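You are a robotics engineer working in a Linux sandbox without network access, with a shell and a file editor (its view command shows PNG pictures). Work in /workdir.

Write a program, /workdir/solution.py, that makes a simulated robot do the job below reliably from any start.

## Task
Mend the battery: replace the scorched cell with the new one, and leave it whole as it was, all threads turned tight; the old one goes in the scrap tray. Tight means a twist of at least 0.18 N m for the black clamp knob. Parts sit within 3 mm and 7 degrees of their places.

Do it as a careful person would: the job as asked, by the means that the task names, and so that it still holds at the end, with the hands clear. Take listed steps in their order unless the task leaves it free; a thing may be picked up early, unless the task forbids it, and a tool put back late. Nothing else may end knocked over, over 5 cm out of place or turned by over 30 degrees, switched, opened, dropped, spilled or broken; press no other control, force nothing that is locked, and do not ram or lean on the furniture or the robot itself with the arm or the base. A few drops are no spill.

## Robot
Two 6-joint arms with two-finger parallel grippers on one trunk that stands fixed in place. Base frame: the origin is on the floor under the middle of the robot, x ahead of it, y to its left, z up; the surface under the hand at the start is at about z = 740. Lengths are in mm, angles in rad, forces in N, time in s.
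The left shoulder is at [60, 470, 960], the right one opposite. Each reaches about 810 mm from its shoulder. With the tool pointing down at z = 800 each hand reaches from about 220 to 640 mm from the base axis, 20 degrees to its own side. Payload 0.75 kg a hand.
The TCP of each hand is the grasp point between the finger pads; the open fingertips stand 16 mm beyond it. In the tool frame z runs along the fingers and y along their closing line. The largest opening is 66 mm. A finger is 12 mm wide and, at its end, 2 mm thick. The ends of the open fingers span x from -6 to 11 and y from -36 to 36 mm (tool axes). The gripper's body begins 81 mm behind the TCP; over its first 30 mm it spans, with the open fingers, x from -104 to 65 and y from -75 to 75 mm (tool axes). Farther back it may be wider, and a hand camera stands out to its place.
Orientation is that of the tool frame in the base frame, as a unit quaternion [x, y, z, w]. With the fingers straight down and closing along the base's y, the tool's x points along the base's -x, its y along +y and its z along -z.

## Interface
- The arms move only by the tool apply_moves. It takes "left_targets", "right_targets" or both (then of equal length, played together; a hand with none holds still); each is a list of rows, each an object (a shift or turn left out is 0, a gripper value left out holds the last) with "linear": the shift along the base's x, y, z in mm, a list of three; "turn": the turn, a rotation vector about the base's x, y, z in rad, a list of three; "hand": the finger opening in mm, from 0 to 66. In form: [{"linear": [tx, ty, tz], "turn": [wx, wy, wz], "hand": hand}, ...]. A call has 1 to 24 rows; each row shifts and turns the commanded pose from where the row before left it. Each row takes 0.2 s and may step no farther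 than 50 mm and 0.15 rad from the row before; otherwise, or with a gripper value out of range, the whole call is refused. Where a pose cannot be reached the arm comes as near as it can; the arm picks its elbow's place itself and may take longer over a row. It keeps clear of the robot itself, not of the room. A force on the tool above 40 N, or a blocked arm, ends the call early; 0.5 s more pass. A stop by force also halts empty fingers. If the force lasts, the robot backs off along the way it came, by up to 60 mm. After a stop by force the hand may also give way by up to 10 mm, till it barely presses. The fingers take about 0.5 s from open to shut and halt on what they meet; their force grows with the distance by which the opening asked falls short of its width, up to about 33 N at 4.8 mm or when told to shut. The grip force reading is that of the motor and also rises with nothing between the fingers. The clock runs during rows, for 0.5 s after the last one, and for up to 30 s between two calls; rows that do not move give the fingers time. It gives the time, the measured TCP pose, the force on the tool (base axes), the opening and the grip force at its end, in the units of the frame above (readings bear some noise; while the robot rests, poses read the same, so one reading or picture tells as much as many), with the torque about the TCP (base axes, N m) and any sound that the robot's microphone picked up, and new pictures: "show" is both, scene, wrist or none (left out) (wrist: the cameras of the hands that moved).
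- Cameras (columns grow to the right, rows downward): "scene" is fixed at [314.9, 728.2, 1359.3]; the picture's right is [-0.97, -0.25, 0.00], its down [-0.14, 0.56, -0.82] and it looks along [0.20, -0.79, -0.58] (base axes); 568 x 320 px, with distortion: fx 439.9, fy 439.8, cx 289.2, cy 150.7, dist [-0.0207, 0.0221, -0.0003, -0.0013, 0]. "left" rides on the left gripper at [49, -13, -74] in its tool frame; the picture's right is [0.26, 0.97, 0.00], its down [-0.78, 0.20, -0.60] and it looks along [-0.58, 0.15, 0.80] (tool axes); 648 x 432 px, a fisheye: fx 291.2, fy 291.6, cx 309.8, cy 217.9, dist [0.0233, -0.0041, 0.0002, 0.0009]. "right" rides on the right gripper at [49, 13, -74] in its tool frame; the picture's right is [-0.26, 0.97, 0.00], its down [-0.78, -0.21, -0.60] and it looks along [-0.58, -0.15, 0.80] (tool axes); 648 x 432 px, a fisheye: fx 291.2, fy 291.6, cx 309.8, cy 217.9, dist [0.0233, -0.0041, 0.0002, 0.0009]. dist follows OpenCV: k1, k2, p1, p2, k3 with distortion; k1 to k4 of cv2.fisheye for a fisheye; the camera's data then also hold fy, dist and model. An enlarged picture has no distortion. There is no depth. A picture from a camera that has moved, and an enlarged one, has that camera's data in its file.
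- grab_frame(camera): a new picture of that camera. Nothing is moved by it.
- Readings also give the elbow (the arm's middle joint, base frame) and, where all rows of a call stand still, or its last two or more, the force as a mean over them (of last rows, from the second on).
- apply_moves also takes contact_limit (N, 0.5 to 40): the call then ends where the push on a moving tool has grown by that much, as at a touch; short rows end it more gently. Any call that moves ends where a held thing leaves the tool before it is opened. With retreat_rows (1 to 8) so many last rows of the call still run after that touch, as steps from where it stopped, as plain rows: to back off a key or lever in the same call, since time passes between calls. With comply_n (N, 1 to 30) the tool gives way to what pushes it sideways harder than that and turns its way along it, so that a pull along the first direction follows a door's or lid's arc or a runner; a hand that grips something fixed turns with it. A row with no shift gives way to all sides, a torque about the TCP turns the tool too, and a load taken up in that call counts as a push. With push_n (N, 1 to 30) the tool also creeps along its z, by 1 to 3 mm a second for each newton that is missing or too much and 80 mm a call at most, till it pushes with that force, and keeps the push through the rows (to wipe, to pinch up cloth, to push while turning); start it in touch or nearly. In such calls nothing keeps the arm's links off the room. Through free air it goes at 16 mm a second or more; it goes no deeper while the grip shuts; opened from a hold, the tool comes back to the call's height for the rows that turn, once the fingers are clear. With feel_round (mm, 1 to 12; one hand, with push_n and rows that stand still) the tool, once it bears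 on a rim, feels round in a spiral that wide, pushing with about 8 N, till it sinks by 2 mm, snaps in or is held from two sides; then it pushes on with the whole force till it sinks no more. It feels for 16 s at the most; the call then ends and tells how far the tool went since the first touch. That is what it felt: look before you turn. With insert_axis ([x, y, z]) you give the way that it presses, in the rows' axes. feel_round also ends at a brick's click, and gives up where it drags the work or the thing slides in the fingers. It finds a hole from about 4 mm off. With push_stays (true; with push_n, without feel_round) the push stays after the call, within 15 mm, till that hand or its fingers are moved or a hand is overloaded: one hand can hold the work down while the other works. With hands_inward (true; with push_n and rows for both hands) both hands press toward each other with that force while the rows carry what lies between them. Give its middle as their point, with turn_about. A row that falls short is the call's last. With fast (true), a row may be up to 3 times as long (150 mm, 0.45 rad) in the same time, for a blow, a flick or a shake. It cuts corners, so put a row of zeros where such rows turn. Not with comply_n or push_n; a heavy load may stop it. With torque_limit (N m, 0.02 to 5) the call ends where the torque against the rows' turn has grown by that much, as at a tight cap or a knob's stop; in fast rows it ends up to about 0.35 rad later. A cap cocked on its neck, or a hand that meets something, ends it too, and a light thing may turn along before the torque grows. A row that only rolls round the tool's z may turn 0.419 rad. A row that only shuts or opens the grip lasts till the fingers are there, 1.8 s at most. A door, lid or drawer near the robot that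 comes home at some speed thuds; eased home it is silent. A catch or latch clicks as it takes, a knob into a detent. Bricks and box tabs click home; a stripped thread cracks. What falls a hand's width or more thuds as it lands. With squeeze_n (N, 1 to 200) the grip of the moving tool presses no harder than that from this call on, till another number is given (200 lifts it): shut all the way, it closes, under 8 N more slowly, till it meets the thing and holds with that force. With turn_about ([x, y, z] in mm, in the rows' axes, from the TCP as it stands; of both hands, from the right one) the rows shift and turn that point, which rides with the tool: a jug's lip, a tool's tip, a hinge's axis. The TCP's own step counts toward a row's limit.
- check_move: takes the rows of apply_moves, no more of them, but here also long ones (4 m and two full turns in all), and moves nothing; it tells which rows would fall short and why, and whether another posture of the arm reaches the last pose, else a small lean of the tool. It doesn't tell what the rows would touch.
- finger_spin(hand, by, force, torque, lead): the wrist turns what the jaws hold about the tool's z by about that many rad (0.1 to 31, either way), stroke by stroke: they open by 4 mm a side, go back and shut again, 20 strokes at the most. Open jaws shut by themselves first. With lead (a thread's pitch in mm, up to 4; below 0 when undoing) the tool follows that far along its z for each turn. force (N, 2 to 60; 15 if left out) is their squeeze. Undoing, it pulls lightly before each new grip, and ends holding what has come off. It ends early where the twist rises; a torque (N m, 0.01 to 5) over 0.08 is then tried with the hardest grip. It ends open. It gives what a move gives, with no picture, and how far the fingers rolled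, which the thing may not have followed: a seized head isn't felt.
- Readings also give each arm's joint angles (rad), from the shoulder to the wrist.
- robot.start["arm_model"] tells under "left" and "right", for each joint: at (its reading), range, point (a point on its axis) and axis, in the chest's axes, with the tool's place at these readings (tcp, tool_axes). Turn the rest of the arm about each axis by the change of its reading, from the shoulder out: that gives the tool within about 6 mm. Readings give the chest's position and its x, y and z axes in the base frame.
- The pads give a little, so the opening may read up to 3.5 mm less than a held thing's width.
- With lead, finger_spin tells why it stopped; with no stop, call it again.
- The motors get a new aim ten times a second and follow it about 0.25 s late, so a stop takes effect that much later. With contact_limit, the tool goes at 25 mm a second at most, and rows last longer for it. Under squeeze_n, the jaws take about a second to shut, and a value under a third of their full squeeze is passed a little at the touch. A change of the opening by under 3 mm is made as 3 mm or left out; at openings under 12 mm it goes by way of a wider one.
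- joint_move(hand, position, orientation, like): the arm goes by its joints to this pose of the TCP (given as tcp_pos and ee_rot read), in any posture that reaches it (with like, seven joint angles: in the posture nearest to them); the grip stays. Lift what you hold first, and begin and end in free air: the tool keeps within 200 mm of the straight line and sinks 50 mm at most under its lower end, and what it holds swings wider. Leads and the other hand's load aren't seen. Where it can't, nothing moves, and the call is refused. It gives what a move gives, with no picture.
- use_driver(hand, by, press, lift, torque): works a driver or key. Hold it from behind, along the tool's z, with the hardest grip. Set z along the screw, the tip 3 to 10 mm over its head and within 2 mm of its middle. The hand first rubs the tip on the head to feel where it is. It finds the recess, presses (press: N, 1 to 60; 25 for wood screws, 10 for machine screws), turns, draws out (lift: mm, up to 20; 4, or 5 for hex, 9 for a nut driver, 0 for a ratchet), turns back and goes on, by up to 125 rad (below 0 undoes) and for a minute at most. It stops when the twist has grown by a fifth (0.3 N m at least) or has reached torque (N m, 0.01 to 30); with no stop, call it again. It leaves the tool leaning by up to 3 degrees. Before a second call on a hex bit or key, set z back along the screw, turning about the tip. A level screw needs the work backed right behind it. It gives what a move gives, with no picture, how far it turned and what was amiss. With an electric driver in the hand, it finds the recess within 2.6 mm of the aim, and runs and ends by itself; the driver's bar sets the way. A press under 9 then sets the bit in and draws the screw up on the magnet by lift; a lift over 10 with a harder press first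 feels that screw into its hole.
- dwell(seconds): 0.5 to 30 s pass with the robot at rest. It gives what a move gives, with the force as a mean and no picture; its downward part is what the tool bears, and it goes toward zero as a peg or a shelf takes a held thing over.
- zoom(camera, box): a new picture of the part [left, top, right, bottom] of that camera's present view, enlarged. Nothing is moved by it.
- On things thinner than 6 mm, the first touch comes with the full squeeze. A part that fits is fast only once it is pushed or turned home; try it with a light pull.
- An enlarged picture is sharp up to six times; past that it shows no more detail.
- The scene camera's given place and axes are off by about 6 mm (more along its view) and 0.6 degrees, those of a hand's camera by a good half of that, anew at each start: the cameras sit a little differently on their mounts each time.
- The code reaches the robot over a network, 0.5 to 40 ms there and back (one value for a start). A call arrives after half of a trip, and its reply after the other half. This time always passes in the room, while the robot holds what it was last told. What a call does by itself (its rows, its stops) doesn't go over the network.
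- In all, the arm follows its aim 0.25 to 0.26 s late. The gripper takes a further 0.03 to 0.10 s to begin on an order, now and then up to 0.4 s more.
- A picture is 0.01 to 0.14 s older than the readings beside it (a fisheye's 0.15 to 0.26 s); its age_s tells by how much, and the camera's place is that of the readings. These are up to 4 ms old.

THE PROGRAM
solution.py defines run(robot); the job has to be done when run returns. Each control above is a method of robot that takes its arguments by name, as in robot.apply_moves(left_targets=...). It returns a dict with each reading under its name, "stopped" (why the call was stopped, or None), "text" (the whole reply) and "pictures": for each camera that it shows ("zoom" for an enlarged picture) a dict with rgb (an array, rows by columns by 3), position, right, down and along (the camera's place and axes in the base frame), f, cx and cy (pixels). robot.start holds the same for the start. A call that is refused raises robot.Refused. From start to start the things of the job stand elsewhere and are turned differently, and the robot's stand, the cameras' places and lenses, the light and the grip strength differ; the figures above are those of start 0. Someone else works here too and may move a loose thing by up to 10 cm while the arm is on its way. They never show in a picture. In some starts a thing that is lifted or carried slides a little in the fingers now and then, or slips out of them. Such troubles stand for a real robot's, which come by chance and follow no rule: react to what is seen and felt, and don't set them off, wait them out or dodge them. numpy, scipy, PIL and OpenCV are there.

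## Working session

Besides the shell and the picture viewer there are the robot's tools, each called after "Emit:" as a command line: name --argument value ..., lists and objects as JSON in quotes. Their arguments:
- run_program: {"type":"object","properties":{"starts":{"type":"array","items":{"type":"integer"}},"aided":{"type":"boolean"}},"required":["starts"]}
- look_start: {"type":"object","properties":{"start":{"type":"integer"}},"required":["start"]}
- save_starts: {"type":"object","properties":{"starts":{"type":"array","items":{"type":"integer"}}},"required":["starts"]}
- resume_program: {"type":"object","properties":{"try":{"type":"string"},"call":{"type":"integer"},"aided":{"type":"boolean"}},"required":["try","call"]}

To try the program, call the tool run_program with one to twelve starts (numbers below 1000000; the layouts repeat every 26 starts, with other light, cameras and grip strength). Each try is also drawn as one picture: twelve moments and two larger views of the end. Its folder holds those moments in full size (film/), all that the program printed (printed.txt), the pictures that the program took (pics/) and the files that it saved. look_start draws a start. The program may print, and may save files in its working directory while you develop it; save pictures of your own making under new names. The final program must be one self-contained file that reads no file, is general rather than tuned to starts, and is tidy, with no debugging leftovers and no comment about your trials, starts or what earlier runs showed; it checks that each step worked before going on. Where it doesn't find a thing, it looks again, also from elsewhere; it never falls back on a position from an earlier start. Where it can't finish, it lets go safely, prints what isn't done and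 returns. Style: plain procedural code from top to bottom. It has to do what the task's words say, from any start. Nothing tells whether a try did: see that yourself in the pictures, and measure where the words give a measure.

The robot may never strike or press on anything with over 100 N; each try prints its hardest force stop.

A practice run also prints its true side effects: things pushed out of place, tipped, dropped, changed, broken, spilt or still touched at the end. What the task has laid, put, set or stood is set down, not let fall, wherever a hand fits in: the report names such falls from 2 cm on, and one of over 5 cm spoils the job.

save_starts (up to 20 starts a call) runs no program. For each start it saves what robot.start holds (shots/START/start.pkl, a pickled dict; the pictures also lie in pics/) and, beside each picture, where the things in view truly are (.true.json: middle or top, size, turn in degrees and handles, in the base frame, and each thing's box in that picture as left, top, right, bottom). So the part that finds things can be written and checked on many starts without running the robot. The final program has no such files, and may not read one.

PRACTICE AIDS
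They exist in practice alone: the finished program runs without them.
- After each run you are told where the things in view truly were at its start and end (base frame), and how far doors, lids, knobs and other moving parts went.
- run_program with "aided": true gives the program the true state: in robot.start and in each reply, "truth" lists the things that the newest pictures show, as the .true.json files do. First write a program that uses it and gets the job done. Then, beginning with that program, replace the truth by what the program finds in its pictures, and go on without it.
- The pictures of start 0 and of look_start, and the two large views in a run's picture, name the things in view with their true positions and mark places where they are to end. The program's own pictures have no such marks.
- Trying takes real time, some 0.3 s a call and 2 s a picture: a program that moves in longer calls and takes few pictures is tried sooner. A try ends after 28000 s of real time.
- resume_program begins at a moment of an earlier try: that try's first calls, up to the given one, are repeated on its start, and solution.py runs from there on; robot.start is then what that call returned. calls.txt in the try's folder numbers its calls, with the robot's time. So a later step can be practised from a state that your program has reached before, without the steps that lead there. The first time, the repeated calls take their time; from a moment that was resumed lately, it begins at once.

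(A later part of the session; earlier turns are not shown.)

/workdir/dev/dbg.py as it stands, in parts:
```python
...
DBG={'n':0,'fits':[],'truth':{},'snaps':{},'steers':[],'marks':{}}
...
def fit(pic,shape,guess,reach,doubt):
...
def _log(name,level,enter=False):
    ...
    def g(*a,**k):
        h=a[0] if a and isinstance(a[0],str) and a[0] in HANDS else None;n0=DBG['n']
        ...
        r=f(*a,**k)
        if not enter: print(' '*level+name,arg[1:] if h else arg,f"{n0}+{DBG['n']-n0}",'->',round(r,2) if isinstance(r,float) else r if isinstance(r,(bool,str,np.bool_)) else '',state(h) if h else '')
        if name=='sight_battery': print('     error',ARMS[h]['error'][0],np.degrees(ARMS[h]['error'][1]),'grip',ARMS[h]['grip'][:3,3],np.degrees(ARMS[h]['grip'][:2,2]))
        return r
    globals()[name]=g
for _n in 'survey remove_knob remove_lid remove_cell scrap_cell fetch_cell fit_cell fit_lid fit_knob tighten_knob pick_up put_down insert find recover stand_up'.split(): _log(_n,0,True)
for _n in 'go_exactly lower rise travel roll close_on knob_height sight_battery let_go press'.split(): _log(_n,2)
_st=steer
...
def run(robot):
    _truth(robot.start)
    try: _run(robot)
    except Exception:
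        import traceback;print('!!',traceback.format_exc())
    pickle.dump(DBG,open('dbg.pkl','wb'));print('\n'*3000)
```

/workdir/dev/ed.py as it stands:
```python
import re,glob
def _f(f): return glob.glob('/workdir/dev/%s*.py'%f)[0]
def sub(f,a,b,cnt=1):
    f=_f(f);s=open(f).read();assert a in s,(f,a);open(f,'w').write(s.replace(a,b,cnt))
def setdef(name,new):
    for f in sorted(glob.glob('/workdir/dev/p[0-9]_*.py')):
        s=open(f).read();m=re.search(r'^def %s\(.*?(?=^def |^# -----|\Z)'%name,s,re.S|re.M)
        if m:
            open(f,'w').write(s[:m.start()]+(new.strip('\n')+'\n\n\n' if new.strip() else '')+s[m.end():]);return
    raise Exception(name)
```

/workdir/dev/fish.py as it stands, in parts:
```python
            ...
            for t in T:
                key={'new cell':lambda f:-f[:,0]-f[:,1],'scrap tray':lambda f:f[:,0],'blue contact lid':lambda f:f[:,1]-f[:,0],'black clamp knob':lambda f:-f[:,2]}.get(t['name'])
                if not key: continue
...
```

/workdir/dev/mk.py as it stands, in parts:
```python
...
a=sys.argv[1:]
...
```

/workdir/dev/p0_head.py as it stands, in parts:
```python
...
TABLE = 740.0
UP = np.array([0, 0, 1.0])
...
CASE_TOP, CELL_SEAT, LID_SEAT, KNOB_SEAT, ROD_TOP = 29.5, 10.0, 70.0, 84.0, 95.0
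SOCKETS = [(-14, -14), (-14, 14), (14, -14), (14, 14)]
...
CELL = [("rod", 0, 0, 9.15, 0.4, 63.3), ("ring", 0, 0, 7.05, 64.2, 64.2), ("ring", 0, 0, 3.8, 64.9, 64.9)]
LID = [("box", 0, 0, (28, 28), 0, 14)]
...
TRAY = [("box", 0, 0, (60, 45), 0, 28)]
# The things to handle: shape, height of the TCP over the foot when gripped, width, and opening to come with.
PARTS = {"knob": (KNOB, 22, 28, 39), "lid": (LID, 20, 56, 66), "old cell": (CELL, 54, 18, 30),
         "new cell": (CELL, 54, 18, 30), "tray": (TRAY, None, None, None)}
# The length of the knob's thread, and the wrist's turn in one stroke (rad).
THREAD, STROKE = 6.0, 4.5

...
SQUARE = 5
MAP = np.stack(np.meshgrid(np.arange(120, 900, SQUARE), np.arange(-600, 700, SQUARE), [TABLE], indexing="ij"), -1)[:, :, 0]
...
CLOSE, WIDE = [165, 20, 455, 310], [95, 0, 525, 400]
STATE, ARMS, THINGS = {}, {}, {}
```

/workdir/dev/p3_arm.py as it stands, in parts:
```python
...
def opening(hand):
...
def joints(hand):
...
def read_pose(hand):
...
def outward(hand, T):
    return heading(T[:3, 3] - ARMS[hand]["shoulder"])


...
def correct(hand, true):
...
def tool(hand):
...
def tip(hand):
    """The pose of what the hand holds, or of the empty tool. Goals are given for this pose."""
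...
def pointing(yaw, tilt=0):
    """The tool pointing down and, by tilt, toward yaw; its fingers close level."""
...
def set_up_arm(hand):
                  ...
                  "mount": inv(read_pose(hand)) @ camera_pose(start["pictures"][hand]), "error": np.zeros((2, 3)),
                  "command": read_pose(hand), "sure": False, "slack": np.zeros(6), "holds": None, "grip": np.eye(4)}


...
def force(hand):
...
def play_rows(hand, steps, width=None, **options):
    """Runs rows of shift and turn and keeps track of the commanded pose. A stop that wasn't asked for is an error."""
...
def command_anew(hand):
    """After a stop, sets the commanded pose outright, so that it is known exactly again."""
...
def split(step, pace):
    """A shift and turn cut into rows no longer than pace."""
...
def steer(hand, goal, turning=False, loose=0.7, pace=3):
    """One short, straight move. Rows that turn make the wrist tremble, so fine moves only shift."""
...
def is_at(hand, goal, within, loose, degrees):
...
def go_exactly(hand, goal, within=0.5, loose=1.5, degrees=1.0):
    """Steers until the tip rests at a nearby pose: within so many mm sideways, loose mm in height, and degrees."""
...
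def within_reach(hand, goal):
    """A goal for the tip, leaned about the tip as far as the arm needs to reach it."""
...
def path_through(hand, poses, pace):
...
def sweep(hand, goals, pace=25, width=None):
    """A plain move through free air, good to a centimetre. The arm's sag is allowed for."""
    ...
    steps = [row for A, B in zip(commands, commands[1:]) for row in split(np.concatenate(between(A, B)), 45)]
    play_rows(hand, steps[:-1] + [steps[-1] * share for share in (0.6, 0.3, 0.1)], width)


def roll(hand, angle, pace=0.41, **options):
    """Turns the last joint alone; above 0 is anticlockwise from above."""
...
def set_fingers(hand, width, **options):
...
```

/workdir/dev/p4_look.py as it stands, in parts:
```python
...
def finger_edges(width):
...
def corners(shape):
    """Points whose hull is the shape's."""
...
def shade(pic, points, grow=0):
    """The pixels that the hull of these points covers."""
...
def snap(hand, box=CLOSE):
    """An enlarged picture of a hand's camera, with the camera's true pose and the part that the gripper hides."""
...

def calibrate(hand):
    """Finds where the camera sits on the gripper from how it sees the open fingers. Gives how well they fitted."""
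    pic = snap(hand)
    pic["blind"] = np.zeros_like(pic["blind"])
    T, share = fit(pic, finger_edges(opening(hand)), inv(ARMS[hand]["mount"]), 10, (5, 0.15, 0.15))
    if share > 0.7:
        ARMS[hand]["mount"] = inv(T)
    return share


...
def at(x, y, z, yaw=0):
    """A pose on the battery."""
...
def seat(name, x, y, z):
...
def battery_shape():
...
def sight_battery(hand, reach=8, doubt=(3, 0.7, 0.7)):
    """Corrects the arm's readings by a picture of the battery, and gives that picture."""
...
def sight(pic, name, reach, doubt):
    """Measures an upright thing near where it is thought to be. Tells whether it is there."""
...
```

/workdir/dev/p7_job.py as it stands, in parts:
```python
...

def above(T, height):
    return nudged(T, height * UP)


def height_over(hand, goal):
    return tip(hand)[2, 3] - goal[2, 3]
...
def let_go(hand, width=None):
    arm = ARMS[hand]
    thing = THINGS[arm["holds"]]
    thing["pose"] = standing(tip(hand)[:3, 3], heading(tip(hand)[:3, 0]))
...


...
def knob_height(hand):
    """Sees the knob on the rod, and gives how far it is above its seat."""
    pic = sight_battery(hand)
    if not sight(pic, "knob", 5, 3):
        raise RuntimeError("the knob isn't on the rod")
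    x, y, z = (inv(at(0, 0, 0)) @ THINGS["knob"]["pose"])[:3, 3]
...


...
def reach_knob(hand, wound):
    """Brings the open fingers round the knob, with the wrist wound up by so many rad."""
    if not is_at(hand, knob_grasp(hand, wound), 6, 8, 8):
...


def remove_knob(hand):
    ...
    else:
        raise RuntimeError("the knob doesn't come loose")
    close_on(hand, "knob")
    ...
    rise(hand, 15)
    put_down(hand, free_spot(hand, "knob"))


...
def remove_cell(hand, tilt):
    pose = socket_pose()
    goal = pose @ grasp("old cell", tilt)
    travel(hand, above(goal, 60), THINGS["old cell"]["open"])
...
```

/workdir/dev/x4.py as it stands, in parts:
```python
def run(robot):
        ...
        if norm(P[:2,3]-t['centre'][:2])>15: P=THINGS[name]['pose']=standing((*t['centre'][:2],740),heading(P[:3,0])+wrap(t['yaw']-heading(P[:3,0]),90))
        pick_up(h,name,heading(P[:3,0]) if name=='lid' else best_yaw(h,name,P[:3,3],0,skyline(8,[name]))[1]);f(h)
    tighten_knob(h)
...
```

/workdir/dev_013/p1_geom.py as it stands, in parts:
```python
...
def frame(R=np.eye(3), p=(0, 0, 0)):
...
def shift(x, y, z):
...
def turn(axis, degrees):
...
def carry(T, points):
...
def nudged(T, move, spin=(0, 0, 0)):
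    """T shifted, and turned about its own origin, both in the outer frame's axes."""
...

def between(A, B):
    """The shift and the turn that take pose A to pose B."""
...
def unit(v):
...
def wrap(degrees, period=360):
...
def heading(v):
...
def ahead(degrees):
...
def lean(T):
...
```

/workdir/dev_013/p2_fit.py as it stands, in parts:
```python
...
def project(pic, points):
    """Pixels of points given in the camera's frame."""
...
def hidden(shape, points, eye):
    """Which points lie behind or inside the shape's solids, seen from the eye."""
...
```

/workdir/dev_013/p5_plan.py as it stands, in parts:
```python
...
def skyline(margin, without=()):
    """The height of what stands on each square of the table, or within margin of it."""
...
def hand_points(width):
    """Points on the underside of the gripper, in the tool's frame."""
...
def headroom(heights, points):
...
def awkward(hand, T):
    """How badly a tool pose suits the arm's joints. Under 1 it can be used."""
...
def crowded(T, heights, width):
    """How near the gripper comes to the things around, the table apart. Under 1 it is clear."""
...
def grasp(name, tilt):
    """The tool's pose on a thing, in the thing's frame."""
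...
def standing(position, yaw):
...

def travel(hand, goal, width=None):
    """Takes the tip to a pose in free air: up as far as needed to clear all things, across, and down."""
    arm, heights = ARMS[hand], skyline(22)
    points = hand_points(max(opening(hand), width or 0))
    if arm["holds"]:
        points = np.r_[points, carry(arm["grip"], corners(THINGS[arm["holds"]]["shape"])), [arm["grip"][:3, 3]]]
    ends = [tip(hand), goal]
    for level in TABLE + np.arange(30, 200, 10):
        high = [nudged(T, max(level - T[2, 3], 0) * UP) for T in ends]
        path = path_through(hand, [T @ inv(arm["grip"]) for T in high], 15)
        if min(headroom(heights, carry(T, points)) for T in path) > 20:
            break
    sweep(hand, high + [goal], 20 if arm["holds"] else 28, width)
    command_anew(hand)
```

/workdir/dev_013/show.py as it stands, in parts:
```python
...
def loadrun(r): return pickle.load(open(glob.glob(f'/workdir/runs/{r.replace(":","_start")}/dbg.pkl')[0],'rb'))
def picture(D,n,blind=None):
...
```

View /workdir/pics/m.png

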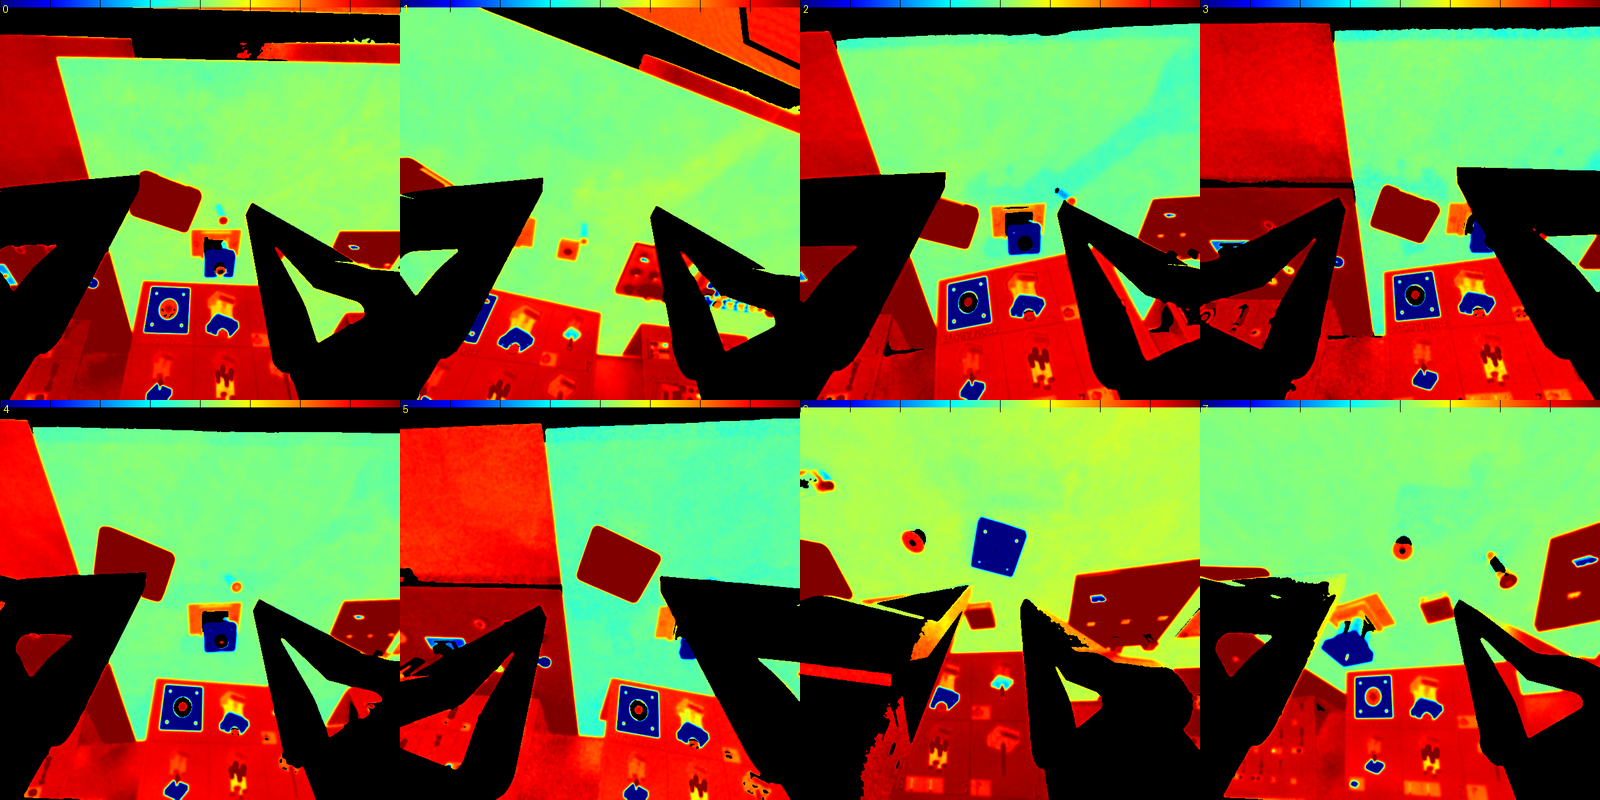

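```bash
cd /workdir/dev && cat > p6_find.py <<'E'
# ---------------------------------------------------------------- finding things

def sample(pic, image, points):
    """The values of an image where the picture shows these points, and which of them it does show."""
    seen = carry(inv(pic["pose"]), points)
    pixels = np.clip(project(pic, seen), -1, 10000).round().astype(int)
    cols, rows = np.moveaxis(np.clip(pixels, 0, np.array(image.shape[1::-1]) - 1), -1, 0)
    shown = (seen[..., 2] > 5) & (cols == pixels[..., 0]) & (rows == pixels[..., 1]) & ~pic["blind"][rows, cols]
    return image[rows, cols], shown


def mean_at(pic, image, points):
    """An image's mean over each set of points. It is lowered where less than half of them show."""
    values, shown = sample(pic, image, points)
    return (values * shown).sum(-1) / np.maximum(shown.sum(-1), shown.shape[-1] / 2)


def paints(pic):
    """Which pixels have the colour of the table, and which that of each thing, judged against the table's."""
    if "paints" not in pic:
        logs = np.log(cv2.GaussianBlur(pic["rgb"].astype(np.float32), (0, 0), 1.3) + 4)
        colours, shown = sample(pic, logs, MAP[STATE["bare"]])
        logs -= np.median(colours[shown] if shown.sum() > 20 else logs[~pic["blind"]], 0)
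        light, warm = logs.max(2), logs[..., 0] - logs[..., 2]
        red, green = logs[..., 0] - logs[..., 1], logs[..., 1] - np.maximum(logs[..., 0], logs[..., 2])
        table = (np.abs(warm) < 0.12) & (np.abs(green + 0.02) < 0.09) & (light > -1.2)
        dark = ~table & (light < -0.45) & (warm > -0.4) & (red < 0.65)
        pic["paints"] = {"table": table, "tray": red > 0.65, "lid": (warm < -0.5) & (green < -0.15),
                         "new cell": green > 0.07, "knob": dark & (green < 0.07), "old cell": dark & (green < 0.15)}
    return pic["paints"]


def likely_poses(pic, name, stances, places):
    """The few poses, best first, in which a thing would fill a patch of its colour that has the table round it."""
    kind, _, _, size, foot, top = THINGS[name]["shape"][0]
    half, paint = np.broadcast_to(size, 2), paints(pic)[name]
    grid = np.array(list(product(np.linspace(-1.6, 1.6, 17), np.linspace(-1.6, 1.6, 17), (0.1, 0.5, 0.85))))
    extent = norm(grid[:, :2], np.inf if kind == "box" else 2, axis=1)
    grid = grid * [*half, top - foot] + foot * UP
    around = np.array([ahead(a) * (1.4 * half.max() + r) for a in range(0, 360, 15) for r in (15, 30, 45)])
    found = []
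    for stance in stances:
        near = places[mean_at(pic, paint, places[:, None] + carry(stance, grid[extent < 0.9][::13])) > 0.3]
        scores = mean_at(pic, paint, near[:, None] + carry(stance, grid[extent < 0.9]))
        scores -= 0.7 * mean_at(pic, paint, near[:, None] + carry(stance, grid[extent > 1.3][::2]))
        scores -= np.maximum(0.6 - mean_at(pic, paints(pic)["table"], near[:, None] + around), 0)
        found += [(score, nudged(stance, place)) for score, place in zip(scores, near) if score > 0.3]
    poses = []
    for _, pose in sorted(found, key=lambda pair: -pair[0]):
        if len(poses) < 3 and all(norm(pose[:3, 3] - other[:3, 3]) > 2 * half.max() for other in poses):
            poses.append(pose)
    return poses


def box_round(hand, pose, shape, margin):
    """The part of a hand camera's fisheye picture that shows a shape, and so many mm around it."""
    lens = STATE["robot"].start["pictures"][hand]
    seen = carry(inv(tool(hand) @ ARMS[hand]["mount"]) @ pose, corners(shape))
    pixels = lens["f"] * unit(seen[:, :2]) * np.arccos(unit(seen)[:, 2:]) + [lens["cx"], lens["cy"]]
    half = np.clip(np.ptp(pixels, axis=0).max() / 2 + lens["f"] * margin / norm(seen.mean(0)), 60, 210)
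    middle = np.clip((pixels.min(0) + pixels.max(0)) / 2, half, np.array(np.shape(lens["rgb"])[1::-1]) - half)
    return [int(v) for v in (*(middle - half), *(middle + half))]


def lookout(hand, x, y):
    """A high pose from which the table ahead shows above the fingers."""
    return shift(x, y, TABLE + 290) @ pointing(0.4 * outward(hand, shift(x, y, 0)), 20)


def viewpoint(hand, position, aside=0, distance=90, height=140):
    """A pose from which a position on the table shows well, seen from so many degrees aside of the arm's line."""
    yaw = outward(hand, frame(p=position)) + aside
    distance = max(distance, norm((position - ARMS[hand]["shoulder"])[:2]) - 600)
    return shift(*(position - distance * ahead(yaw))[:2], TABLE + height) @ pointing(yaw, 15)


def spot_battery(hand):
    """Looks for the battery from where the hand is, and pins the frame of all poses to it."""
    stances = [shift(0, 0, LID_SEAT) @ turn("z", yaw) for yaw in range(-45, 45, 9)]
    for lid in likely_poses(snap(hand, WIDE), "lid", stances, MAP.reshape(-1, 3)):
        guess = lid @ shift(0, 0, -LID_SEAT)
        pic = snap(hand, box_round(hand, guess, battery_shape(), 30))
        fits = [fit(pic, battery_shape(), inv(pic["pose"]) @ guess @ turn("z", yaw), 15, (25, 4, 8)) for yaw in (0, 90)]
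        T, share = fit(pic, battery_shape(), max(fits, key=lambda pair: pair[1])[0], 6, (25, 3, 4))
        if share > 0.55:
            yaw = heading((pic["pose"] @ T)[:3, 0])
            square = turn("z", yaw - wrap(yaw, 90) * (abs(wrap(yaw, 90)) < 8))
            offset = carry(square @ inv(T) @ inv(ARMS[hand]["mount"]), (0, 0, 0))
            STATE["battery"] = shift(*(read_pose(hand)[:3, 3] - offset)[:2], TABLE) @ square
            correct(hand, STATE["battery"] @ inv(T) @ inv(ARMS[hand]["mount"]))
            for name, thing in THINGS.items():
                if thing["seat"]:
                    seat(name, *thing["seat"])
            return True
    return False


def find_battery():
    for hand in HANDS[::-1]:
        park(hand)
    for x, y in ((300, 230), (300, 60), (220, 150), (400, 120), (300, 420)):
        for hand, side in zip(HANDS, (1, -1)):
            sweep(hand, [lookout(hand, x, side * y)], 35)
            if spot_battery(hand):
                return
    raise RuntimeError("the battery is nowhere to be seen")


def take_bearings(hand):
    """Corrects the arm's readings from afar, if the battery is in view."""
    pic = look(hand, box_round(hand, at(0, 0, 0), battery_shape(), 35))
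    T, _ = fit(pic, battery_shape(), inv(pic["pose"]) @ at(0, 0, 0), 35, (20, 3, 3))
    T, share = fit(pic, battery_shape(), T, 5, (10, 2, 2))
    if share > 0.6 and sample(pic, pic["blind"], carry(at(0, 0, 0), corners(battery_shape())))[1].mean() > 0.7:
        correct(hand, at(0, 0, 0) @ inv(T) @ inv(ARMS[hand]["mount"]))


def overview(hand):
    """A wide picture in which the battery is masked."""
    pic = look(hand, WIDE)
    for shape in (battery_shape()[:2], battery_shape()[2:]):
        pic["blind"] = pic["blind"] | shade(pic, carry(at(0, 0, 0), corners(shape)), 5)
    return pic


def spot(hand, wide, name):
    """Looks for a thing that stands on the table in a wide picture, and makes sure of it in an enlarged one."""
    thing, shape = THINGS[name], THINGS[name]["shape"]
    places = MAP[norm(MAP - at(0, 0, 0)[:3, 3], axis=2) < 420]
    stances = [turn("z", yaw) for yaw in range(0, {"tray": 180, "lid": 90}.get(name, 1), 9)]
    for pose in likely_poses(wide, name, stances, places):
        pic = look(hand, box_round(hand, pose, shape, 25))
        T, share = fit(pic, shape, inv(pic["pose"]) @ pose, 10, (8, 2, 6 if len(stances) > 1 else 0.01))
        if share > 0.55:
            eye, pose = pic["pose"][:3, 3], pic["pose"] @ T
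            thing["pose"] = standing(eye + (pose[:3, 3] - eye) * (TABLE - eye[2]) / (pose[2, 3] - eye[2]), heading(pose[:3, 0]))
            return True
    return False


def survey(hand):
    """Finds the loose things, and maps where the table is bare and how high the rest may be.

    Behind the battery, what isn't table may rise as steeply as the leaflets do; the other things are low.
    """
    x, y, _ = at(0, 0, 0)[:3, 3]
    missing = [name for name in ("new cell", "tray") if THINGS[name]["pose"] is None]
    bare, seen = np.zeros((2, *MAP.shape[:2]), bool)
    for aside in np.array([150, 20, -100]) * np.sign(ARMS[hand]["shoulder"][1]):
        sweep(hand, [lookout(hand, x - 170, y + aside)], 35)
        take_bearings(hand)
        pic = overview(hand)
        missing = [name for name in missing if not spot(hand, pic, name)]
        for thing in THINGS.values():
            if thing["pose"] is not None:
                pic["blind"] |= shade(pic, carry(thing["pose"], corners(thing["shape"])), 7)
        table, shown = sample(pic, paints(pic)["table"], MAP)
        bare, seen = bare | (table & shown), seen | shown
    depth = cv2.distanceTransform((~bare).astype(np.uint8), cv2.DIST_L2, 5) * SQUARE
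    STATE["clutter"] = (np.minimum(2 * depth + 10, 45 + 3 * np.maximum(MAP[..., 0] - x - 70, 0)) * (seen & ~bare))
    STATE["bare"] = bare


def find(hand, name):
    """Looks for a loose thing where it was last seen, from several sides, and then all round the battery."""
    centre, last = at(0, 0, 0)[:3, 3], THINGS[name]["pose"]
    views = [] if last is None else [viewpoint(hand, last[:3, 3], aside, 50, 170) for aside in (0, 45, -45)]
    views += [lookout(hand, centre[0] + x, centre[1] + y)
              for x, y in ((-170, 0), (-170, 200), (-40, 200), (-40, 0), (-100, -150), (-260, -100), (-260, 100))]
    for view in views:
        if awkward(hand, within_reach(hand, view)) < 1:
            travel(hand, view @ ARMS[hand]["grip"])
            if spot(hand, overview(hand), name):
                return
    raise RuntimeError(f"the {name} is nowhere to be seen")


def find_scorched(hand):
    """Tells the scorched cell in the open battery from the sound ones: it shows the least green."""
    skin = np.array([9.3 * ahead(a) + z * UP for a in range(0, 360, 10) for z in range(24, 62, 2)])
    green, count = np.zeros((2, len(SOCKETS)))
    for aside in (30, -30, 70, -70):
        travel(hand, viewpoint(hand, at(0, 0, 0)[:3, 3], aside, 45, 125), 66)
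        pic = sight_battery(hand)
        for k, (x, y) in enumerate(SOCKETS):
            points = skin + (x, y, CELL_SEAT)
            points = points[~hidden(battery_shape(), points, (inv(at(0, 0, 0)) @ pic["pose"])[:3, 3])]
            values, shown = sample(pic, paints(pic)["new cell"], carry(at(0, 0, 0), points))
            green[k], count[k] = green[k] + (values & shown).sum(), count[k] + shown.sum()
        shares = (green + 10) / (count + 10)
        print("shares", shares, count)
        worst, second = np.argsort(shares)[:2]
        if shares[second] - shares[worst] > 0.25:
            for name, (x, y) in zip(CELLS, np.roll(SOCKETS, -worst, 0)):
                seat(name, x, y, CELL_SEAT)
            STATE["socket"] = SOCKETS[worst]
            return
    raise RuntimeError("no cell looks scorched")


E
cat > p7_take.py <<'E'
# ---------------------------------------------------------------- taking and putting

def height_over(hand, goal):
    return tip(hand)[2, 3] - goal[2, 3]


def rise(hand, height, aside=(0, 0, 0)):
    """Draws the tip straight up."""
    goal = within_reach(hand, nudged(tip(hand), height * UP + aside))
    for count in range(5):
        steer(hand, goal, count == 0, 0.4, 5)
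        if height_over(hand, goal) > -max(3, height / 5):
            return
    raise RuntimeError(f"the {hand} hand doesn't come free")


def lower(hand, goal, mouth=0.0, deepest=-12.0):
    """Lowers the tip toward a goal until it bears on something, and gives its height over the goal.

    It feels its way round the goal and round the mouth of a guide; inside the guide it lets itself be led.
    """
    stalls = 0
    while stalls < 3 and height_over(hand, goal) > deepest:
        height = height_over(hand, goal)
        step = np.clip(height - (mouth if height > mouth - 3 else 0) - 3, 2.5, 6)
        aim = above(tip(hand), -step) if mouth and height < mouth - 3 else above(goal, height - step)
        steer(hand, aim, loose=0.3, pace=2)
        stalls = stalls + 1 if height - height_over(hand, goal) < 0.45 * step else 0
        if force(hand)[2] > (4.5 if stalls else 10):
            break
    return height_over(hand, goal)


def close_on(hand, name):
    set_fingers(hand, 0)
    if not -4 < opening(hand) - THINGS[name]["width"] < 1.5:
        raise RuntimeError(f"the fingers don't hold the {name}")


def take(hand, name, pose):
    """Shuts the fingers on a thing at a pose; from now on it rides with the tool."""
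    close_on(hand, name)
    grip = inv(tool(hand)) @ pose
    grip[1, 3] = 0
    ARMS[hand].update(holds=name, grip=grip)
    THINGS[name].update(pose=None, seat=None)


def let_go(hand):
    """Takes back the push on what the held thing rests on, so that the hand stays put, and opens."""
    arm = ARMS[hand]
    thing, pose = THINGS[arm["holds"]], tip(hand)
    play_rows(hand, split(np.r_[np.clip(force(hand)[2] / 2 - 1, 0, 6) * UP, 0, 0, 0], 3))
    arm.update(holds=None, grip=np.eye(4))
    thing["pose"] = standing(pose[:3, 3], heading(pose[:3, 0]))
    set_fingers(hand, thing["width"] + 3)
    set_fingers(hand, thing["open"])


def pick_up(hand, name, yaw, tilt):
    """Takes a thing that stands on the table, with an eye on it all the way. Tells whether it was there."""
    thing = THINGS[name]
    travel(hand, above(standing(thing["pose"][:3, 3], yaw) @ grasp(name, tilt), 60), thing["open"])
    for height, reach, doubt in ((36, 25, 10), (12, 6, 3), (0, 5, 2)):
        if not sight(look(hand), name, reach, doubt):
            rise(hand, 30)
            return False
        pose = standing(thing["pose"][:3, 3], yaw + wrap(heading(thing["pose"][:3, 0]) - yaw, 90) * (name == "lid"))
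        go_exactly(hand, above(pose @ grasp(name, tilt), height), 0.8 + height / 20, 1 + height / 6)
    take(hand, name, pose)
    rise(hand, 15)
    look(hand)
    return True


def set_down(hand, goal):
    """Stands the held thing on what is right below it, and sees that it stays."""
    name = ARMS[hand]["holds"]
    go_exactly(hand, above(goal, 9), 3, 3)
    if lower(hand, goal, deepest=-16) > 11:
        raise RuntimeError(f"the {name} finds no footing")
    let_go(hand)
    rise(hand, 36)
    if not sight(look(hand), name, 6, 3):
        raise RuntimeError(f"the {name} doesn't stand where it was put")


def put_aside(hand, taker):
    """Stands the held thing on a place that is seen to be bare, and that the taker can reach."""
    name = ARMS[hand]["holds"]
    for _ in range(5):
        goal = free_spot(hand, taker)
        travel(hand, above(goal, 80))
        pic = overview(hand)
        table, shown = sample(pic, paints(pic)["table"], MAP)
        taken = shown & ~table & (norm(MAP - goal[:3, 3], axis=2) < THINGS[name]["width"] / 2 + 20)
        if taken.sum() < 4:
            go_exactly(hand, above(goal, 28), 8, 6, 2)
            look(hand)
            return set_down(hand, goal)
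        STATE["bare"] &= ~taken
        STATE["clutter"][taken] = CELL[0][5]
    raise RuntimeError(f"there is no bare place for the {name}")


def fetch(name, suits, hand):
    """Gets a loose thing into one of the hands and tilts that suit what comes next. Gives that hand.

    Where none of them can take it as it stands, it is first brought to a better place.
    """
    for _ in range(6):
        holder = next((h for h in HANDS if ARMS[h]["holds"] == name), None)
        if holder:
            if any(h == holder and abs(tilt - held_tilt(holder)) < 7 for h, tilt in suits):
                return holder
            put_aside(holder, suits[0][0])
        if THINGS[name]["pose"] is None:
            find(hand, name)
        position, heights = THINGS[name]["pose"][:3, 3], skyline(8, [name])
        options = [(best_yaw(h, name, position, tilt, heights), h, tilt) for h, tilt in suits]
        if min(options)[0][0] > 1:
            options = [(np.add(best_yaw(h, name, position, tilt, heights), [tilt / 60 + 0.3 * (h != hand), 0]).tolist(), h, tilt)
                       for h in HANDS for tilt in range(0, 56, 5)]
        (_, yaw), holder, tilt = min(options)
        if not pick_up(holder, name, yaw, tilt):
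            find(holder, name)
    raise RuntimeError(f"the {name} can't be got hold of")


def insert(hand, goal, mouth):
    """Lowers the held thing into its place on the battery. It meets its guide at the height mouth over the goal."""
    sight_battery(hand)
    go_exactly(hand, above(goal, mouth + 12), 1.5, 3, 0.8)
    for attempt in range(9):
        aim = nudged(goal, min(attempt // 2, 1) * (0.6 + 0.12 * attempt) * ahead(140 * attempt))
        sight_battery(hand)
        go_exactly(hand, above(aim, mouth + 4), 0.5, 1.5)
        if lower(hand, aim, mouth, -4) < 3:
            return
        sight_battery(hand)
        if height_over(hand, goal) < 2.5:
            return
        rise(hand, mouth + 12 - height_over(hand, goal))
    raise RuntimeError(f"the {ARMS[hand]['holds']} doesn't go into its place")


def is_seated(hand, name, x, y, z):
    """Whether a thing is seen to sit at this place on the battery. Notes where it is."""
    seat(name, x, y, z)
    pic = sight_battery(hand)
    off = (inv(at(x, y, z)) @ THINGS[name]["pose"])[:3, 3] if sight(pic, name, 5, 2) else np.full(3, 99)
    if norm(off) < 3:
        seat(name, x, y, z)
    else:
        THINGS[name]["seat"] = None
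    return norm(off) < 3


E
cat > p8_job.py <<'E'
# ---------------------------------------------------------------- the steps of the job

def knob_height(hand):
    """Sees the knob on the rod, and gives how far it is above its seat."""
    pic = sight_battery(hand)
    if not sight(pic, "knob", 5, 3):
        raise RuntimeError("the knob isn't on the rod")
    x, y, z = (inv(at(0, 0, 0)) @ THINGS["knob"]["pose"])[:3, 3]
    eye = (inv(at(0, 0, z + 12)) @ pic["pose"])[:3, 3]
    height = np.clip(z - 0.7 * eye[2] * np.dot([x, y], eye[:2]) / np.dot(eye[:2], eye[:2]) - KNOB_SEAT, 0, THREAD + 5)
    seat("knob", 0, 0, KNOB_SEAT + height)
    return height


def knob_grasp(hand, wound):
    return standing(THINGS["knob"]["pose"][:3, 3], outward(hand, at(0, 0, 0)) + np.degrees(wound)) @ grasp("knob", 0)


def reach_knob(hand, wound):
    """Brings the open fingers round the knob, with the wrist wound up by so many rad."""
    if not is_at(hand, knob_grasp(hand, wound), 6, 9, 12):
        travel(hand, above(knob_grasp(hand, wound), 42), THINGS["knob"]["open"])
        sight_battery(hand)
        go_exactly(hand, above(knob_grasp(hand, wound), 20), 2, 3)
        knob_height(hand)
    if not is_at(hand, within_reach(hand, knob_grasp(hand, wound)), 1.8, 2.3, 1.5):
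        go_exactly(hand, knob_grasp(hand, wound), 0.9, 1.5)


def stroke(hand, angle, pace=0.41, **options):
    """Grips the knob, turns it, lets go and winds back. Gives whether it was stopped, and the twist read at the end."""
    reach_knob(hand, -np.sign(angle) * STROKE / 2)
    close_on(hand, "knob")
    before = joints(hand)[6]
    stopped = roll(hand, angle, pace, **options)
    twist = abs(STATE["now"][hand + "_moment"][2])
    set_fingers(hand, THINGS["knob"]["open"])
    command_anew(hand)
    roll(hand, -np.sign(angle) * max(abs(joints(hand)[6] - before), 0.01) if stopped else -angle)
    return bool(stopped), twist


def remove_knob(hand):
    if THINGS["knob"]["seat"]:
        strokes, spare = 0, 2
        while spare:
            if strokes == 18:
                raise RuntimeError("the knob doesn't come loose")
            stroke(hand, STROKE)
            strokes, spare = strokes + 1, spare - (knob_height(hand) > THREAD - 0.7 or strokes > 11)
        reach_knob(hand, -STROKE / 2)
        close_on(hand, "knob")
        roll(hand, STROKE / 2)
        take(hand, "knob", standing(THINGS["knob"]["pose"][:3, 3], heading(tool(hand)[:3, 1]) - 90))
        rise(hand, 7)
        sight_battery(hand)
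        rise(hand, 15)
    if ARMS[hand]["holds"]:
        put_aside(hand, hand)


def lid_pose(hand):
    """The lid's place, turned to the side of the battery that suits the arm best."""
    return at(0, 0, LID_SEAT, 90 * round((outward(hand, at(0, 0, 0)) - heading(at(0, 0, 0)[:3, 0])) / 91))


def remove_lid(hand):
    if THINGS["lid"]["seat"]:
        goal = lid_pose(hand) @ grasp("lid", 0)
        travel(hand, above(goal, 45), THINGS["lid"]["open"])
        sight_battery(hand)
        go_exactly(hand, above(goal, 22), 2, 3)
        sight_battery(hand)
        go_exactly(hand, above(goal, 14), 1.2, 2)
        go_exactly(hand, goal, 0.8, 1)
        take(hand, "lid", lid_pose(hand))
        rise(hand, 9)
        sight_battery(hand)
        rise(hand, 28)
    if ARMS[hand]["holds"]:
        put_aside(hand, hand)


def corner_way():
    """The direction from the rod to the scorched cell's socket."""
    return unit(at(*STATE["socket"], 0)[:3, 3] - at(0, 0, 0)[:3, 3])


def socket_pose(hand):
    """That socket, turned so that the fingers pass between the other cells."""
    yaw = heading(-corner_way())
    return standing(at(*STATE["socket"], CELL_SEAT)[:3, 3], yaw + 180 * (abs(wrap(yaw - outward(hand, at(0, 0, 0)))) > 125))


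def tray_spot(hand):
    """The place in the tray that is nearest to an arm and well clear of the walls."""
    tray = THINGS["tray"]["pose"]
    room = np.array(TRAY[0][3]) - 27
    return carry(tray, (*np.clip(carry(inv(tray), ARMS[hand]["shoulder"])[:2], -room, room), TRAY_FLOOR))


def tray_grasps():
    """The hands and tilts with which a cell can be stood in the tray, the easiest first."""
    heights = skyline(8, ["tray", "old cell"])
    options = sorted((best_yaw(hand, "old cell", tray_spot(hand) + 20 * UP, tilt, heights)[0] + tilt / 80, hand, tilt)
                     for hand in HANDS for tilt in range(0, 56, 5))
    return [(hand, tilt) for badness, hand, tilt in options if badness <= max(0.9, options[0][0])]


def remove_cell(hand):
    if "socket" not in STATE:
        find_scorched(hand)
    if THINGS["tray"]["pose"] is None:
        find(hand, "tray")
    if THINGS["old cell"]["seat"]:
        pose = socket_pose(hand)
        tilts = [tilt for h, tilt in tray_grasps()
                 if h == hand and tilt <= 25 and awkward(hand, above(pose, 50) @ grasp("old cell", tilt)) < 0.6]
        goal = pose @ grasp("old cell", tilts[0] if tilts else 0)
        travel(hand, above(goal, 60), THINGS["old cell"]["open"])
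        sight_battery(hand)
        go_exactly(hand, above(goal, 38), 2, 3)
        sight_battery(hand)
        go_exactly(hand, above(goal, 28), 1, 3)
        go_exactly(hand, above(goal, 12), 1, 3)
        go_exactly(hand, goal, 0.7, 1.5)
        take(hand, "old cell", pose)
        rise(hand, 10)
        sight_battery(hand)
        rise(hand, 18)
        rise(hand, 20, 20 * corner_way())


def is_scrapped():
    cell = THINGS["old cell"]["pose"]
    return cell is not None and (np.abs(carry(inv(THINGS["tray"]["pose"]) @ cell, (0, 0, 32))[:2]) < TRAY[0][3]).all()


def scrap_cell(hand):
    remove_cell(hand)
    for _ in range(4):
        if is_scrapped():
            return
        holder = fetch("old cell", tray_grasps(), hand)
        for height in (85, 45):
            position = tray_spot(holder)
            yaw = best_yaw(holder, "old cell", position, held_tilt(holder), skyline(8, ["tray"]))[1]
            travel(holder, standing(position + height * UP, yaw))
            if not spot(holder, overview(holder), "tray"):
                find(holder, "tray")
            if norm(tray_spot(holder) - position) > 25:
                break
        else:
            set_down(holder, standing(tray_spot(holder), yaw))
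    raise RuntimeError("the scorched cell isn't in the tray")


def fit_cell(hand):
    if not THINGS["new cell"]["seat"]:
        fetch("new cell", [(hand, 0)], hand)
        travel(hand, nudged(socket_pose(hand), 50 * UP + 20 * corner_way()))
        insert(hand, socket_pose(hand), CASE_TOP - CELL_SEAT)
        let_go(hand)
        rise(hand, 40, 8 * corner_way())
        if not is_seated(hand, "new cell", *STATE["socket"], CELL_SEAT):
            raise RuntimeError("the new cell doesn't sit in its socket")


def fit_lid(hand):
    if not THINGS["lid"]["seat"]:
        fetch("lid", [(hand, 0)], hand)
        travel(hand, above(lid_pose(hand), 55))
        insert(hand, lid_pose(hand), ROD_TOP - LID_SEAT)
        let_go(hand)
        rise(hand, 35)
        if not is_seated(hand, "lid", 0, 0, LID_SEAT):
            raise RuntimeError("the lid doesn't sit on the cells")


def fit_knob(hand):
    if not THINGS["knob"]["seat"]:
        fetch("knob", [(hand, 0)], hand)
        pose = standing(at(0, 0, KNOB_SEAT + THREAD)[:3, 3], outward(hand, at(0, 0, 0)))
        travel(hand, above(pose, 35))
        insert(hand, pose, ROD_TOP - KNOB_SEAT - THREAD)
        roll(hand, -STROKE / 2, 0.2)
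        let_go(hand)
        seat("knob", 0, 0, KNOB_SEAT + THREAD)
        roll(hand, STROKE)
        knob_height(hand)


def tighten_knob(hand):
    """Runs the knob down until it is felt to bear, then turns on in short strokes and measures the twist.

    The twist of the free strokes is the wrist's own friction, which doesn't count.
    """
    fit_knob(hand)
    free = [0.1]
    for _ in range(20):
        stopped, twist = stroke(hand, -STROKE, 0.3, torque_limit=0.08)
        if knob_height(hand) < THREAD / 2 and stopped:
            break
        if not stopped:
            free.append(twist)
    else:
        raise RuntimeError("the knob doesn't run down its thread")
    twists = []
    for _ in range(10):
        stopped, twist = stroke(hand, -0.3, 0.025, torque_limit=2 * TIGHT)
        knob_height(hand)
        twists.append(2 * TIGHT if stopped else twist - np.median(free))
        print("twists", np.round(twists, 2), np.median(free))
        if sum(twist > 1.15 * TIGHT for twist in twists) >= 2:
            return
    if max(twists) < TIGHT:
        raise RuntimeError("the knob doesn't get tight")


def withdraw(hand):
    """Backs an empty hand away from what it is near."""
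    if opening(hand) < 63:
        set_fingers(hand, min(opening(hand) + 8, 66))
    if tool(hand)[2, 3] < TABLE + 150:
        rise(hand, 40)


def recover(hand):
    for h in HANDS:
        arm = ARMS[h]
        if arm["holds"] and opening(h) < THINGS[arm["holds"]]["width"] - 6:
            THINGS[arm["holds"]]["pose"] = standing((*tip(h)[:2, 3], TABLE), 0)
            arm.update(holds=None, grip=np.eye(4))
        if not arm["holds"]:
            withdraw(h)


def run(robot):
    STATE.clear()
    STATE.update(robot=robot, now=robot.start, clutter=np.zeros(MAP.shape[:2]),
                 bare=(np.abs(MAP[..., :2] - (400, 100)) < (200, 300)).all(2))
    for hand in HANDS:
        set_up_arm(hand)
    for name, (shape, height, width, gap) in PARTS.items():
        THINGS[name] = {"shape": shape, "grasp": height, "width": width, "open": gap, "pose": None, "seat": None}
    for name, place in zip(CELLS + ["lid", "knob"], [(x, y, CELL_SEAT) for x, y in SOCKETS] + [(0, 0, LID_SEAT), (0, 0, KNOB_SEAT)]):
        THINGS[name]["seat"] = place
    find_battery()
    hand = min(HANDS, key=lambda h: norm(at(0, 0, 0)[:3, 3] - ARMS[h]["shoulder"]))
    for step in (survey, remove_knob, remove_lid, scrap_cell, fit_cell, fit_lid, tighten_knob):
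        for attempt in range(3):
            try:
                step(hand)
                break
            except RuntimeError as trouble:
                print("!! Trouble:", trouble)
                recover(hand)
        else:
            return
    withdraw(hand)
    park(hand)
    print("!! done")
E
git rm -q p7_job.py 2>/dev/null; mv p7_job.py old_p7_job.txt
python3 - <<'E'
from ed import *
sub('p0','''"tray": (TRAY, None, None, None)}''','''"tray": (TRAY, None, None, None),
         **{name: (CELL, None, None, None) for name in CELLS[1:]}}''')
sub('p0','''# The things to handle''','''TRAY_FLOOR = 4.0
CELLS = ["old cell", "second cell", "third cell", "fourth cell"]
# The things to handle''')
sub('p0','''# The length of the knob's thread, and the wrist's turn in one stroke (rad).
THREAD, STROKE = 6.0, 4.5''','''# The length of the knob's thread, the wrist's turn in one stroke (rad), and the twist that is tight (N m).
THREAD, STROKE, TIGHT = 6.0, 4.5, 0.18''')
sub('p1','def between(','''def above(T, height):
    return nudged(T, height * UP)


def between(''')
sub('p3','"holds": None,','"holds": None, "parked": True, "calibrated": False,')
sub('p3','''    arm = ARMS[hand]
    path = path_through(hand, [tool''','''    arm, other = ARMS[hand], HANDS[hand == "left"]
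    if not ARMS[other]["parked"]:
        park(other)
    arm["parked"] = False
    path = path_through(hand, [tool''')
sub('p3','''(0.6, 0.3, 0.1)], width)
''','''(0.6, 0.3, 0.1)], width)
    command_anew(hand)
''')
setdef('calibrate','''
def calibrate(hand):
    """Finds where the camera sits on the gripper from how it sees the open fingers."""
    pic = snap(hand)
    pic["blind"] = np.zeros_like(pic["blind"])
    T, share = fit(pic, finger_edges(opening(hand)), inv(ARMS[hand]["mount"]), 10, (5, 0.15, 0.15))
    if share > max(0.7, ARMS[hand]["calibrated"]):
        ARMS[hand].update(mount=inv(T), calibrated=share)
''')
sub('p3','"calibrated": False','"calibrated": 0.0')
setdef('look','''
def look(hand, box=CLOSE):
    """A picture in which what the hand holds is masked. In a close one it is measured first, as it may have slid."""
    arm, pic = ARMS[hand], snap(hand, box)
    if arm["holds"]:
        shape = THINGS[arm["holds"]]["shape"]
        if box is CLOSE:
            guess, doubt = inv(arm["mount"]) @ arm["grip"], np.array([2, 1.5, 1.5 if shape == LID else 0.01])
            T, share = fit(pic, shape, guess, 6, doubt)
            if share < 0.7:
                far, far_share = fit(pic, shape, guess, 14, 4 * doubt)
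                T, share = (far, far_share) if far_share > share + 0.1 else (T, share)
            if share > 0.5:
                arm["grip"] = arm["mount"] @ T
        pic["blind"] = pic["blind"] | shade(pic, carry(tip(hand), corners(shape)), 6)
    return pic
''')
setdef('best_yaw','''
def held_tilt(hand):
    return 180 - lean(ARMS[hand]["grip"])


def best_yaw(hand, name, position, tilt, heights):
    """How bad the best way to face a thing at a position is, and that way. The lid is faced by one of its sides."""
    yaws = outward(hand, frame(p=position)) + np.arange(-120, 121, 15)
    if name == "lid" and THINGS[name]["pose"] is not None:
        yaws = heading(THINGS[name]["pose"][:3, 0]) + np.arange(0, 360, 90)
    poses = [standing(position, yaw) @ grasp(name, tilt) for yaw in yaws]
    return min((awkward(hand, above(T, 30)) + crowded(T, heights, THINGS[name]["open"]), yaw) for T, yaw in zip(poses, yaws))
''')
setdef('free_spot','''
def free_spot(hand, taker):
    """An open place near the battery where a hand can stand what it holds, and the taker can reach it."""
    name, heights = ARMS[hand]["holds"], skyline(8)
    room = cv2.distanceTransform(((skyline(0) <= TABLE + 1) & STATE["bare"]).astype(np.uint8), cv2.DIST_L2, 5) * SQUARE
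    cost = np.maximum(85 - room, 0) / 30 + np.abs(norm(MAP - at(0, 0, 0)[:3, 3], axis=2) - 150) / 300 + 100 * (room < 45)
    for arm, best in ((hand, 470 + 2 * held_tilt(hand)), (taker, 470)):
        cost += np.maximum(np.abs(norm((MAP - ARMS[arm]["shoulder"])[..., :2], axis=2) - best) - 70, 0) ** 2 / 1500
    options = []
    for _ in range(6):
        square = np.unravel_index(cost.argmin(), cost.shape)
        badness, yaw = best_yaw(hand, name, MAP[square], held_tilt(hand), heights)
        options.append((cost[square] + badness + best_yaw(taker, name, MAP[square], 0, heights)[0], yaw, square))
        cost[norm(MAP - MAP[square], axis=2) < 40] = 1000
    badness, yaw, square = min(options)
    if badness > 50:
        raise RuntimeError(f"there is no free place for the {name}")
    return standing(MAP[square], yaw)
''')
setdef('travel','''
def travel(hand, goal, width=None):
    """Takes the tip to a pose in free air: up as far as needed to clear all things, across, and down."""
    arm, heights = ARMS[hand], skyline(22)
    points = hand_points(max(opening(hand), width or 0))
    if arm["holds"]:
        points = np.r_[points, carry(arm["grip"], corners(THINGS[arm["holds"]]["shape"])), [arm["grip"][:3, 3]]]
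    ends = [tip(hand), goal]
    for level in TABLE + np.arange(85 if norm(between(*ends)[0][:2]) > 30 else 35, 200, 10):
        high = [above(T, max(level - T[2, 3], 0)) for T in ends]
        path = path_through(hand, [T @ inv(arm["grip"]) for T in high], 15)
        if min(headroom(heights, carry(T, points)) for T in path) > 20:
            break
    sweep(hand, high + [goal], 20 if arm["holds"] else 28, width)


def park(hand):
    """Takes a hand up and to its own side, out of the other's way."""
    pose = shift(300, 330 * np.sign(ARMS[hand]["shoulder"][1]), TABLE + 290) @ pointing(0, 10) @ ARMS[hand]["grip"]
    sweep(hand, [above(tip(hand), max(TABLE + 180 - tool(hand)[2, 3], 0)), pose], 35)
    ARMS[hand]["parked"] = True
''')
sub('p6','''            if spot_battery(hand):''','''            calibrate(hand)
            if spot_battery(hand):''')
sub('p6','''        park(hand)
''','''        calibrate(hand)
        park(hand)
''')
sub('p6','''        take_bearings(hand)
        pic = overview''','''        calibrate(hand)
        take_bearings(hand)
        pic = overview''')
sub('p7','''        if not pick_up(holder''','''        if not ARMS[holder]["error"].any():
            travel(holder, lookout(holder, *(at(0, 0, 0)[:2, 3] + (-170, np.sign(ARMS[holder]["shoulder"][1]) * 130))))
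            calibrate(holder)
            take_bearings(holder)
        if not pick_up(holder''')
sub('dbg',"'survey remove_knob","'find_battery find_scorched put_aside set_down fetch survey remove_knob")
sub('dbg',"'go_exactly lower","'stroke spot is_seated go_exactly lower")
sub('dbg',"(bool,str,np.bool_)","(bool,str,np.bool_,tuple)")
sub('dbg',"if name=='sight_battery':","if name=='spot' and r: print('     at',THINGS[a[2]]['pose'][:3,3],round(heading(THINGS[a[2]]['pose'][:3,0])))\n        if name=='find_battery': print('     battery',STATE['battery'][:3,3])\n        if name in('sight_battery','take_bearings'):")
sub('dbg',"sight_battery let_go","sight_battery take_bearings let_go")
sub('dbg',"    pickle.dump(DBG,","    DBG['state']={k:v for k,v in STATE.items() if k not in('robot','now')}\n    pickle.dump(DBG,")
E
cat > t2.py <<'E'
from fish import *
for name, (shape, height, width, gap) in PARTS.items(): THINGS[name] = {"shape": shape, "pose": None, "seat": None}
STATE['bare']=(np.abs(MAP[..., :2] - (400, 100)) < (200, 300)).all(2)
for r in ('014:2','014:4','014:10','014:17'):
  D=loadrun(r)
  for n in (4,11,14):
    p=picture(D,n);s=D['snaps'][n];h=s['hand'];ARMS[h]=s['arm'];STATE['now']=s['now']
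    class R:
        def zoom(self,**k): return dict(pictures=dict(zoom=p))
    STATE['robot']=R();time.sleep=lambda t:0;p=snap(h,WIDE);t=time.time();o=[]
    for name,st,tn in (('lid',[shift(0, 0, LID_SEAT) @ turn("z", yaw) for yaw in range(-45, 45, 9)],'blue contact lid'),('tray',[turn('z',y) for y in range(0,180,9)],'scrap tray'),('new cell',[np.eye(4)],'new cell')):
        c=D['snaps'][14]['truth'][tn]['centre']
        o.append((name,[((P[:2,3]-c[:2]).round().tolist(),round(heading(P[:3,0]))) for P in likely_poses(p,name,st,MAP.reshape(-1,3))]))
    print(r,n,o,round(time.time()-t,1))
E
python3 t2.py; python3 mk.py
```

```text
014:2 4 [('lid', [([130.0, -100.0], 0), ([210.0, -115.0], -36), ([150.0, -45.0], -9)]), ('tray', [([-17.0, -1.0], 63)]), ('new cell', [])] 2.7
014:2 11 [('lid', [([255.0, 40.0], 0)]), ('tray', [([-7.0, 19.0], 0)]), ('new cell', [([-5.0, -6.0], 0), ([5.0, -26.0], 0)])] 1.9
014:2 14 [('lid', [([-15.0, -5.0], 0), ([135.0, -90.0], -18), ([230.0, -110.0], -9)]), ('tray', [([-7.0, -11.0], 54)]), ('new cell', [([-10.0, -6.0], 0)])] 2.7
014:4 4 [('lid', [([-5.0, -20.0], 9), ([90.0, -150.0], -18), ([170.0, -155.0], 0)]), ('tray', [([-3.0, -18.0], 63)]), ('new cell', [])] 2.8
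014:4 11 [('lid', [([185.0, 20.0], -27)]), ('tray', [([-3.0, 7.0], 63)]), ('new cell', [])] 2.4
014:4 14 [('lid', [([-5.0, 0.0], 0), ([90.0, -120.0], -18), ([145.0, -145.0], -45)]), ('tray', [([-3.0, -8.0], 63)]), ('new cell', [([-5.0, 1.0], 0), ([15.0, 6.0], 0)])] 2.8
014:10 4 [('lid', [([150.0, -85.0], 18), ([225.0, -90.0], -45), ([280.0, 90.0], -45)]), ('tray', [([-4.0, 8.0], 63)]), ('new cell', [([74.0, -154.0], 0)])] 3.0
014:10 11 [('lid', [([170.0, -35.0], -18)]), ('tray', []), ('new cell', [([-1.0, -9.0], 0), ([19.0, -9.0], 0), ([-21.0, -14.0], 0)])] 2.0
014:10 14 [('lid', [([-10.0, -10.0], 9), ([145.0, -95.0], -9), ([220.0, -115.0], -36)]), ('tray', [([-4.0, -22.0], 63)]), ('new cell', [([-6.0, -19.0], 0), ([9.0, 6.0], 0), ([-16.0, -39.0], 0)])] 2.8
014:17 4 [('lid', [([5.0, -15.0], 0), ([115.0, -155.0], -9), ([210.0, -155.0], 0)]), ('tray', [([-5.0, -16.0], 63)]), ('new cell', [])] 2.5
014:17 11 [('lid', []), ('tray', []), ('new cell', [])] 1.7
014:17 14 [('lid', [([-10.0, 5.0], 0), ([115.0, -90.0], 9), ([135.0, -145.0], 18)]), ('tray', [([-5.0, -11.0], 63)]), ('new cell', [([-8.0, 1.0], 0), ([-23.0, -14.0], 0)])] 2.6
1474 lines
```

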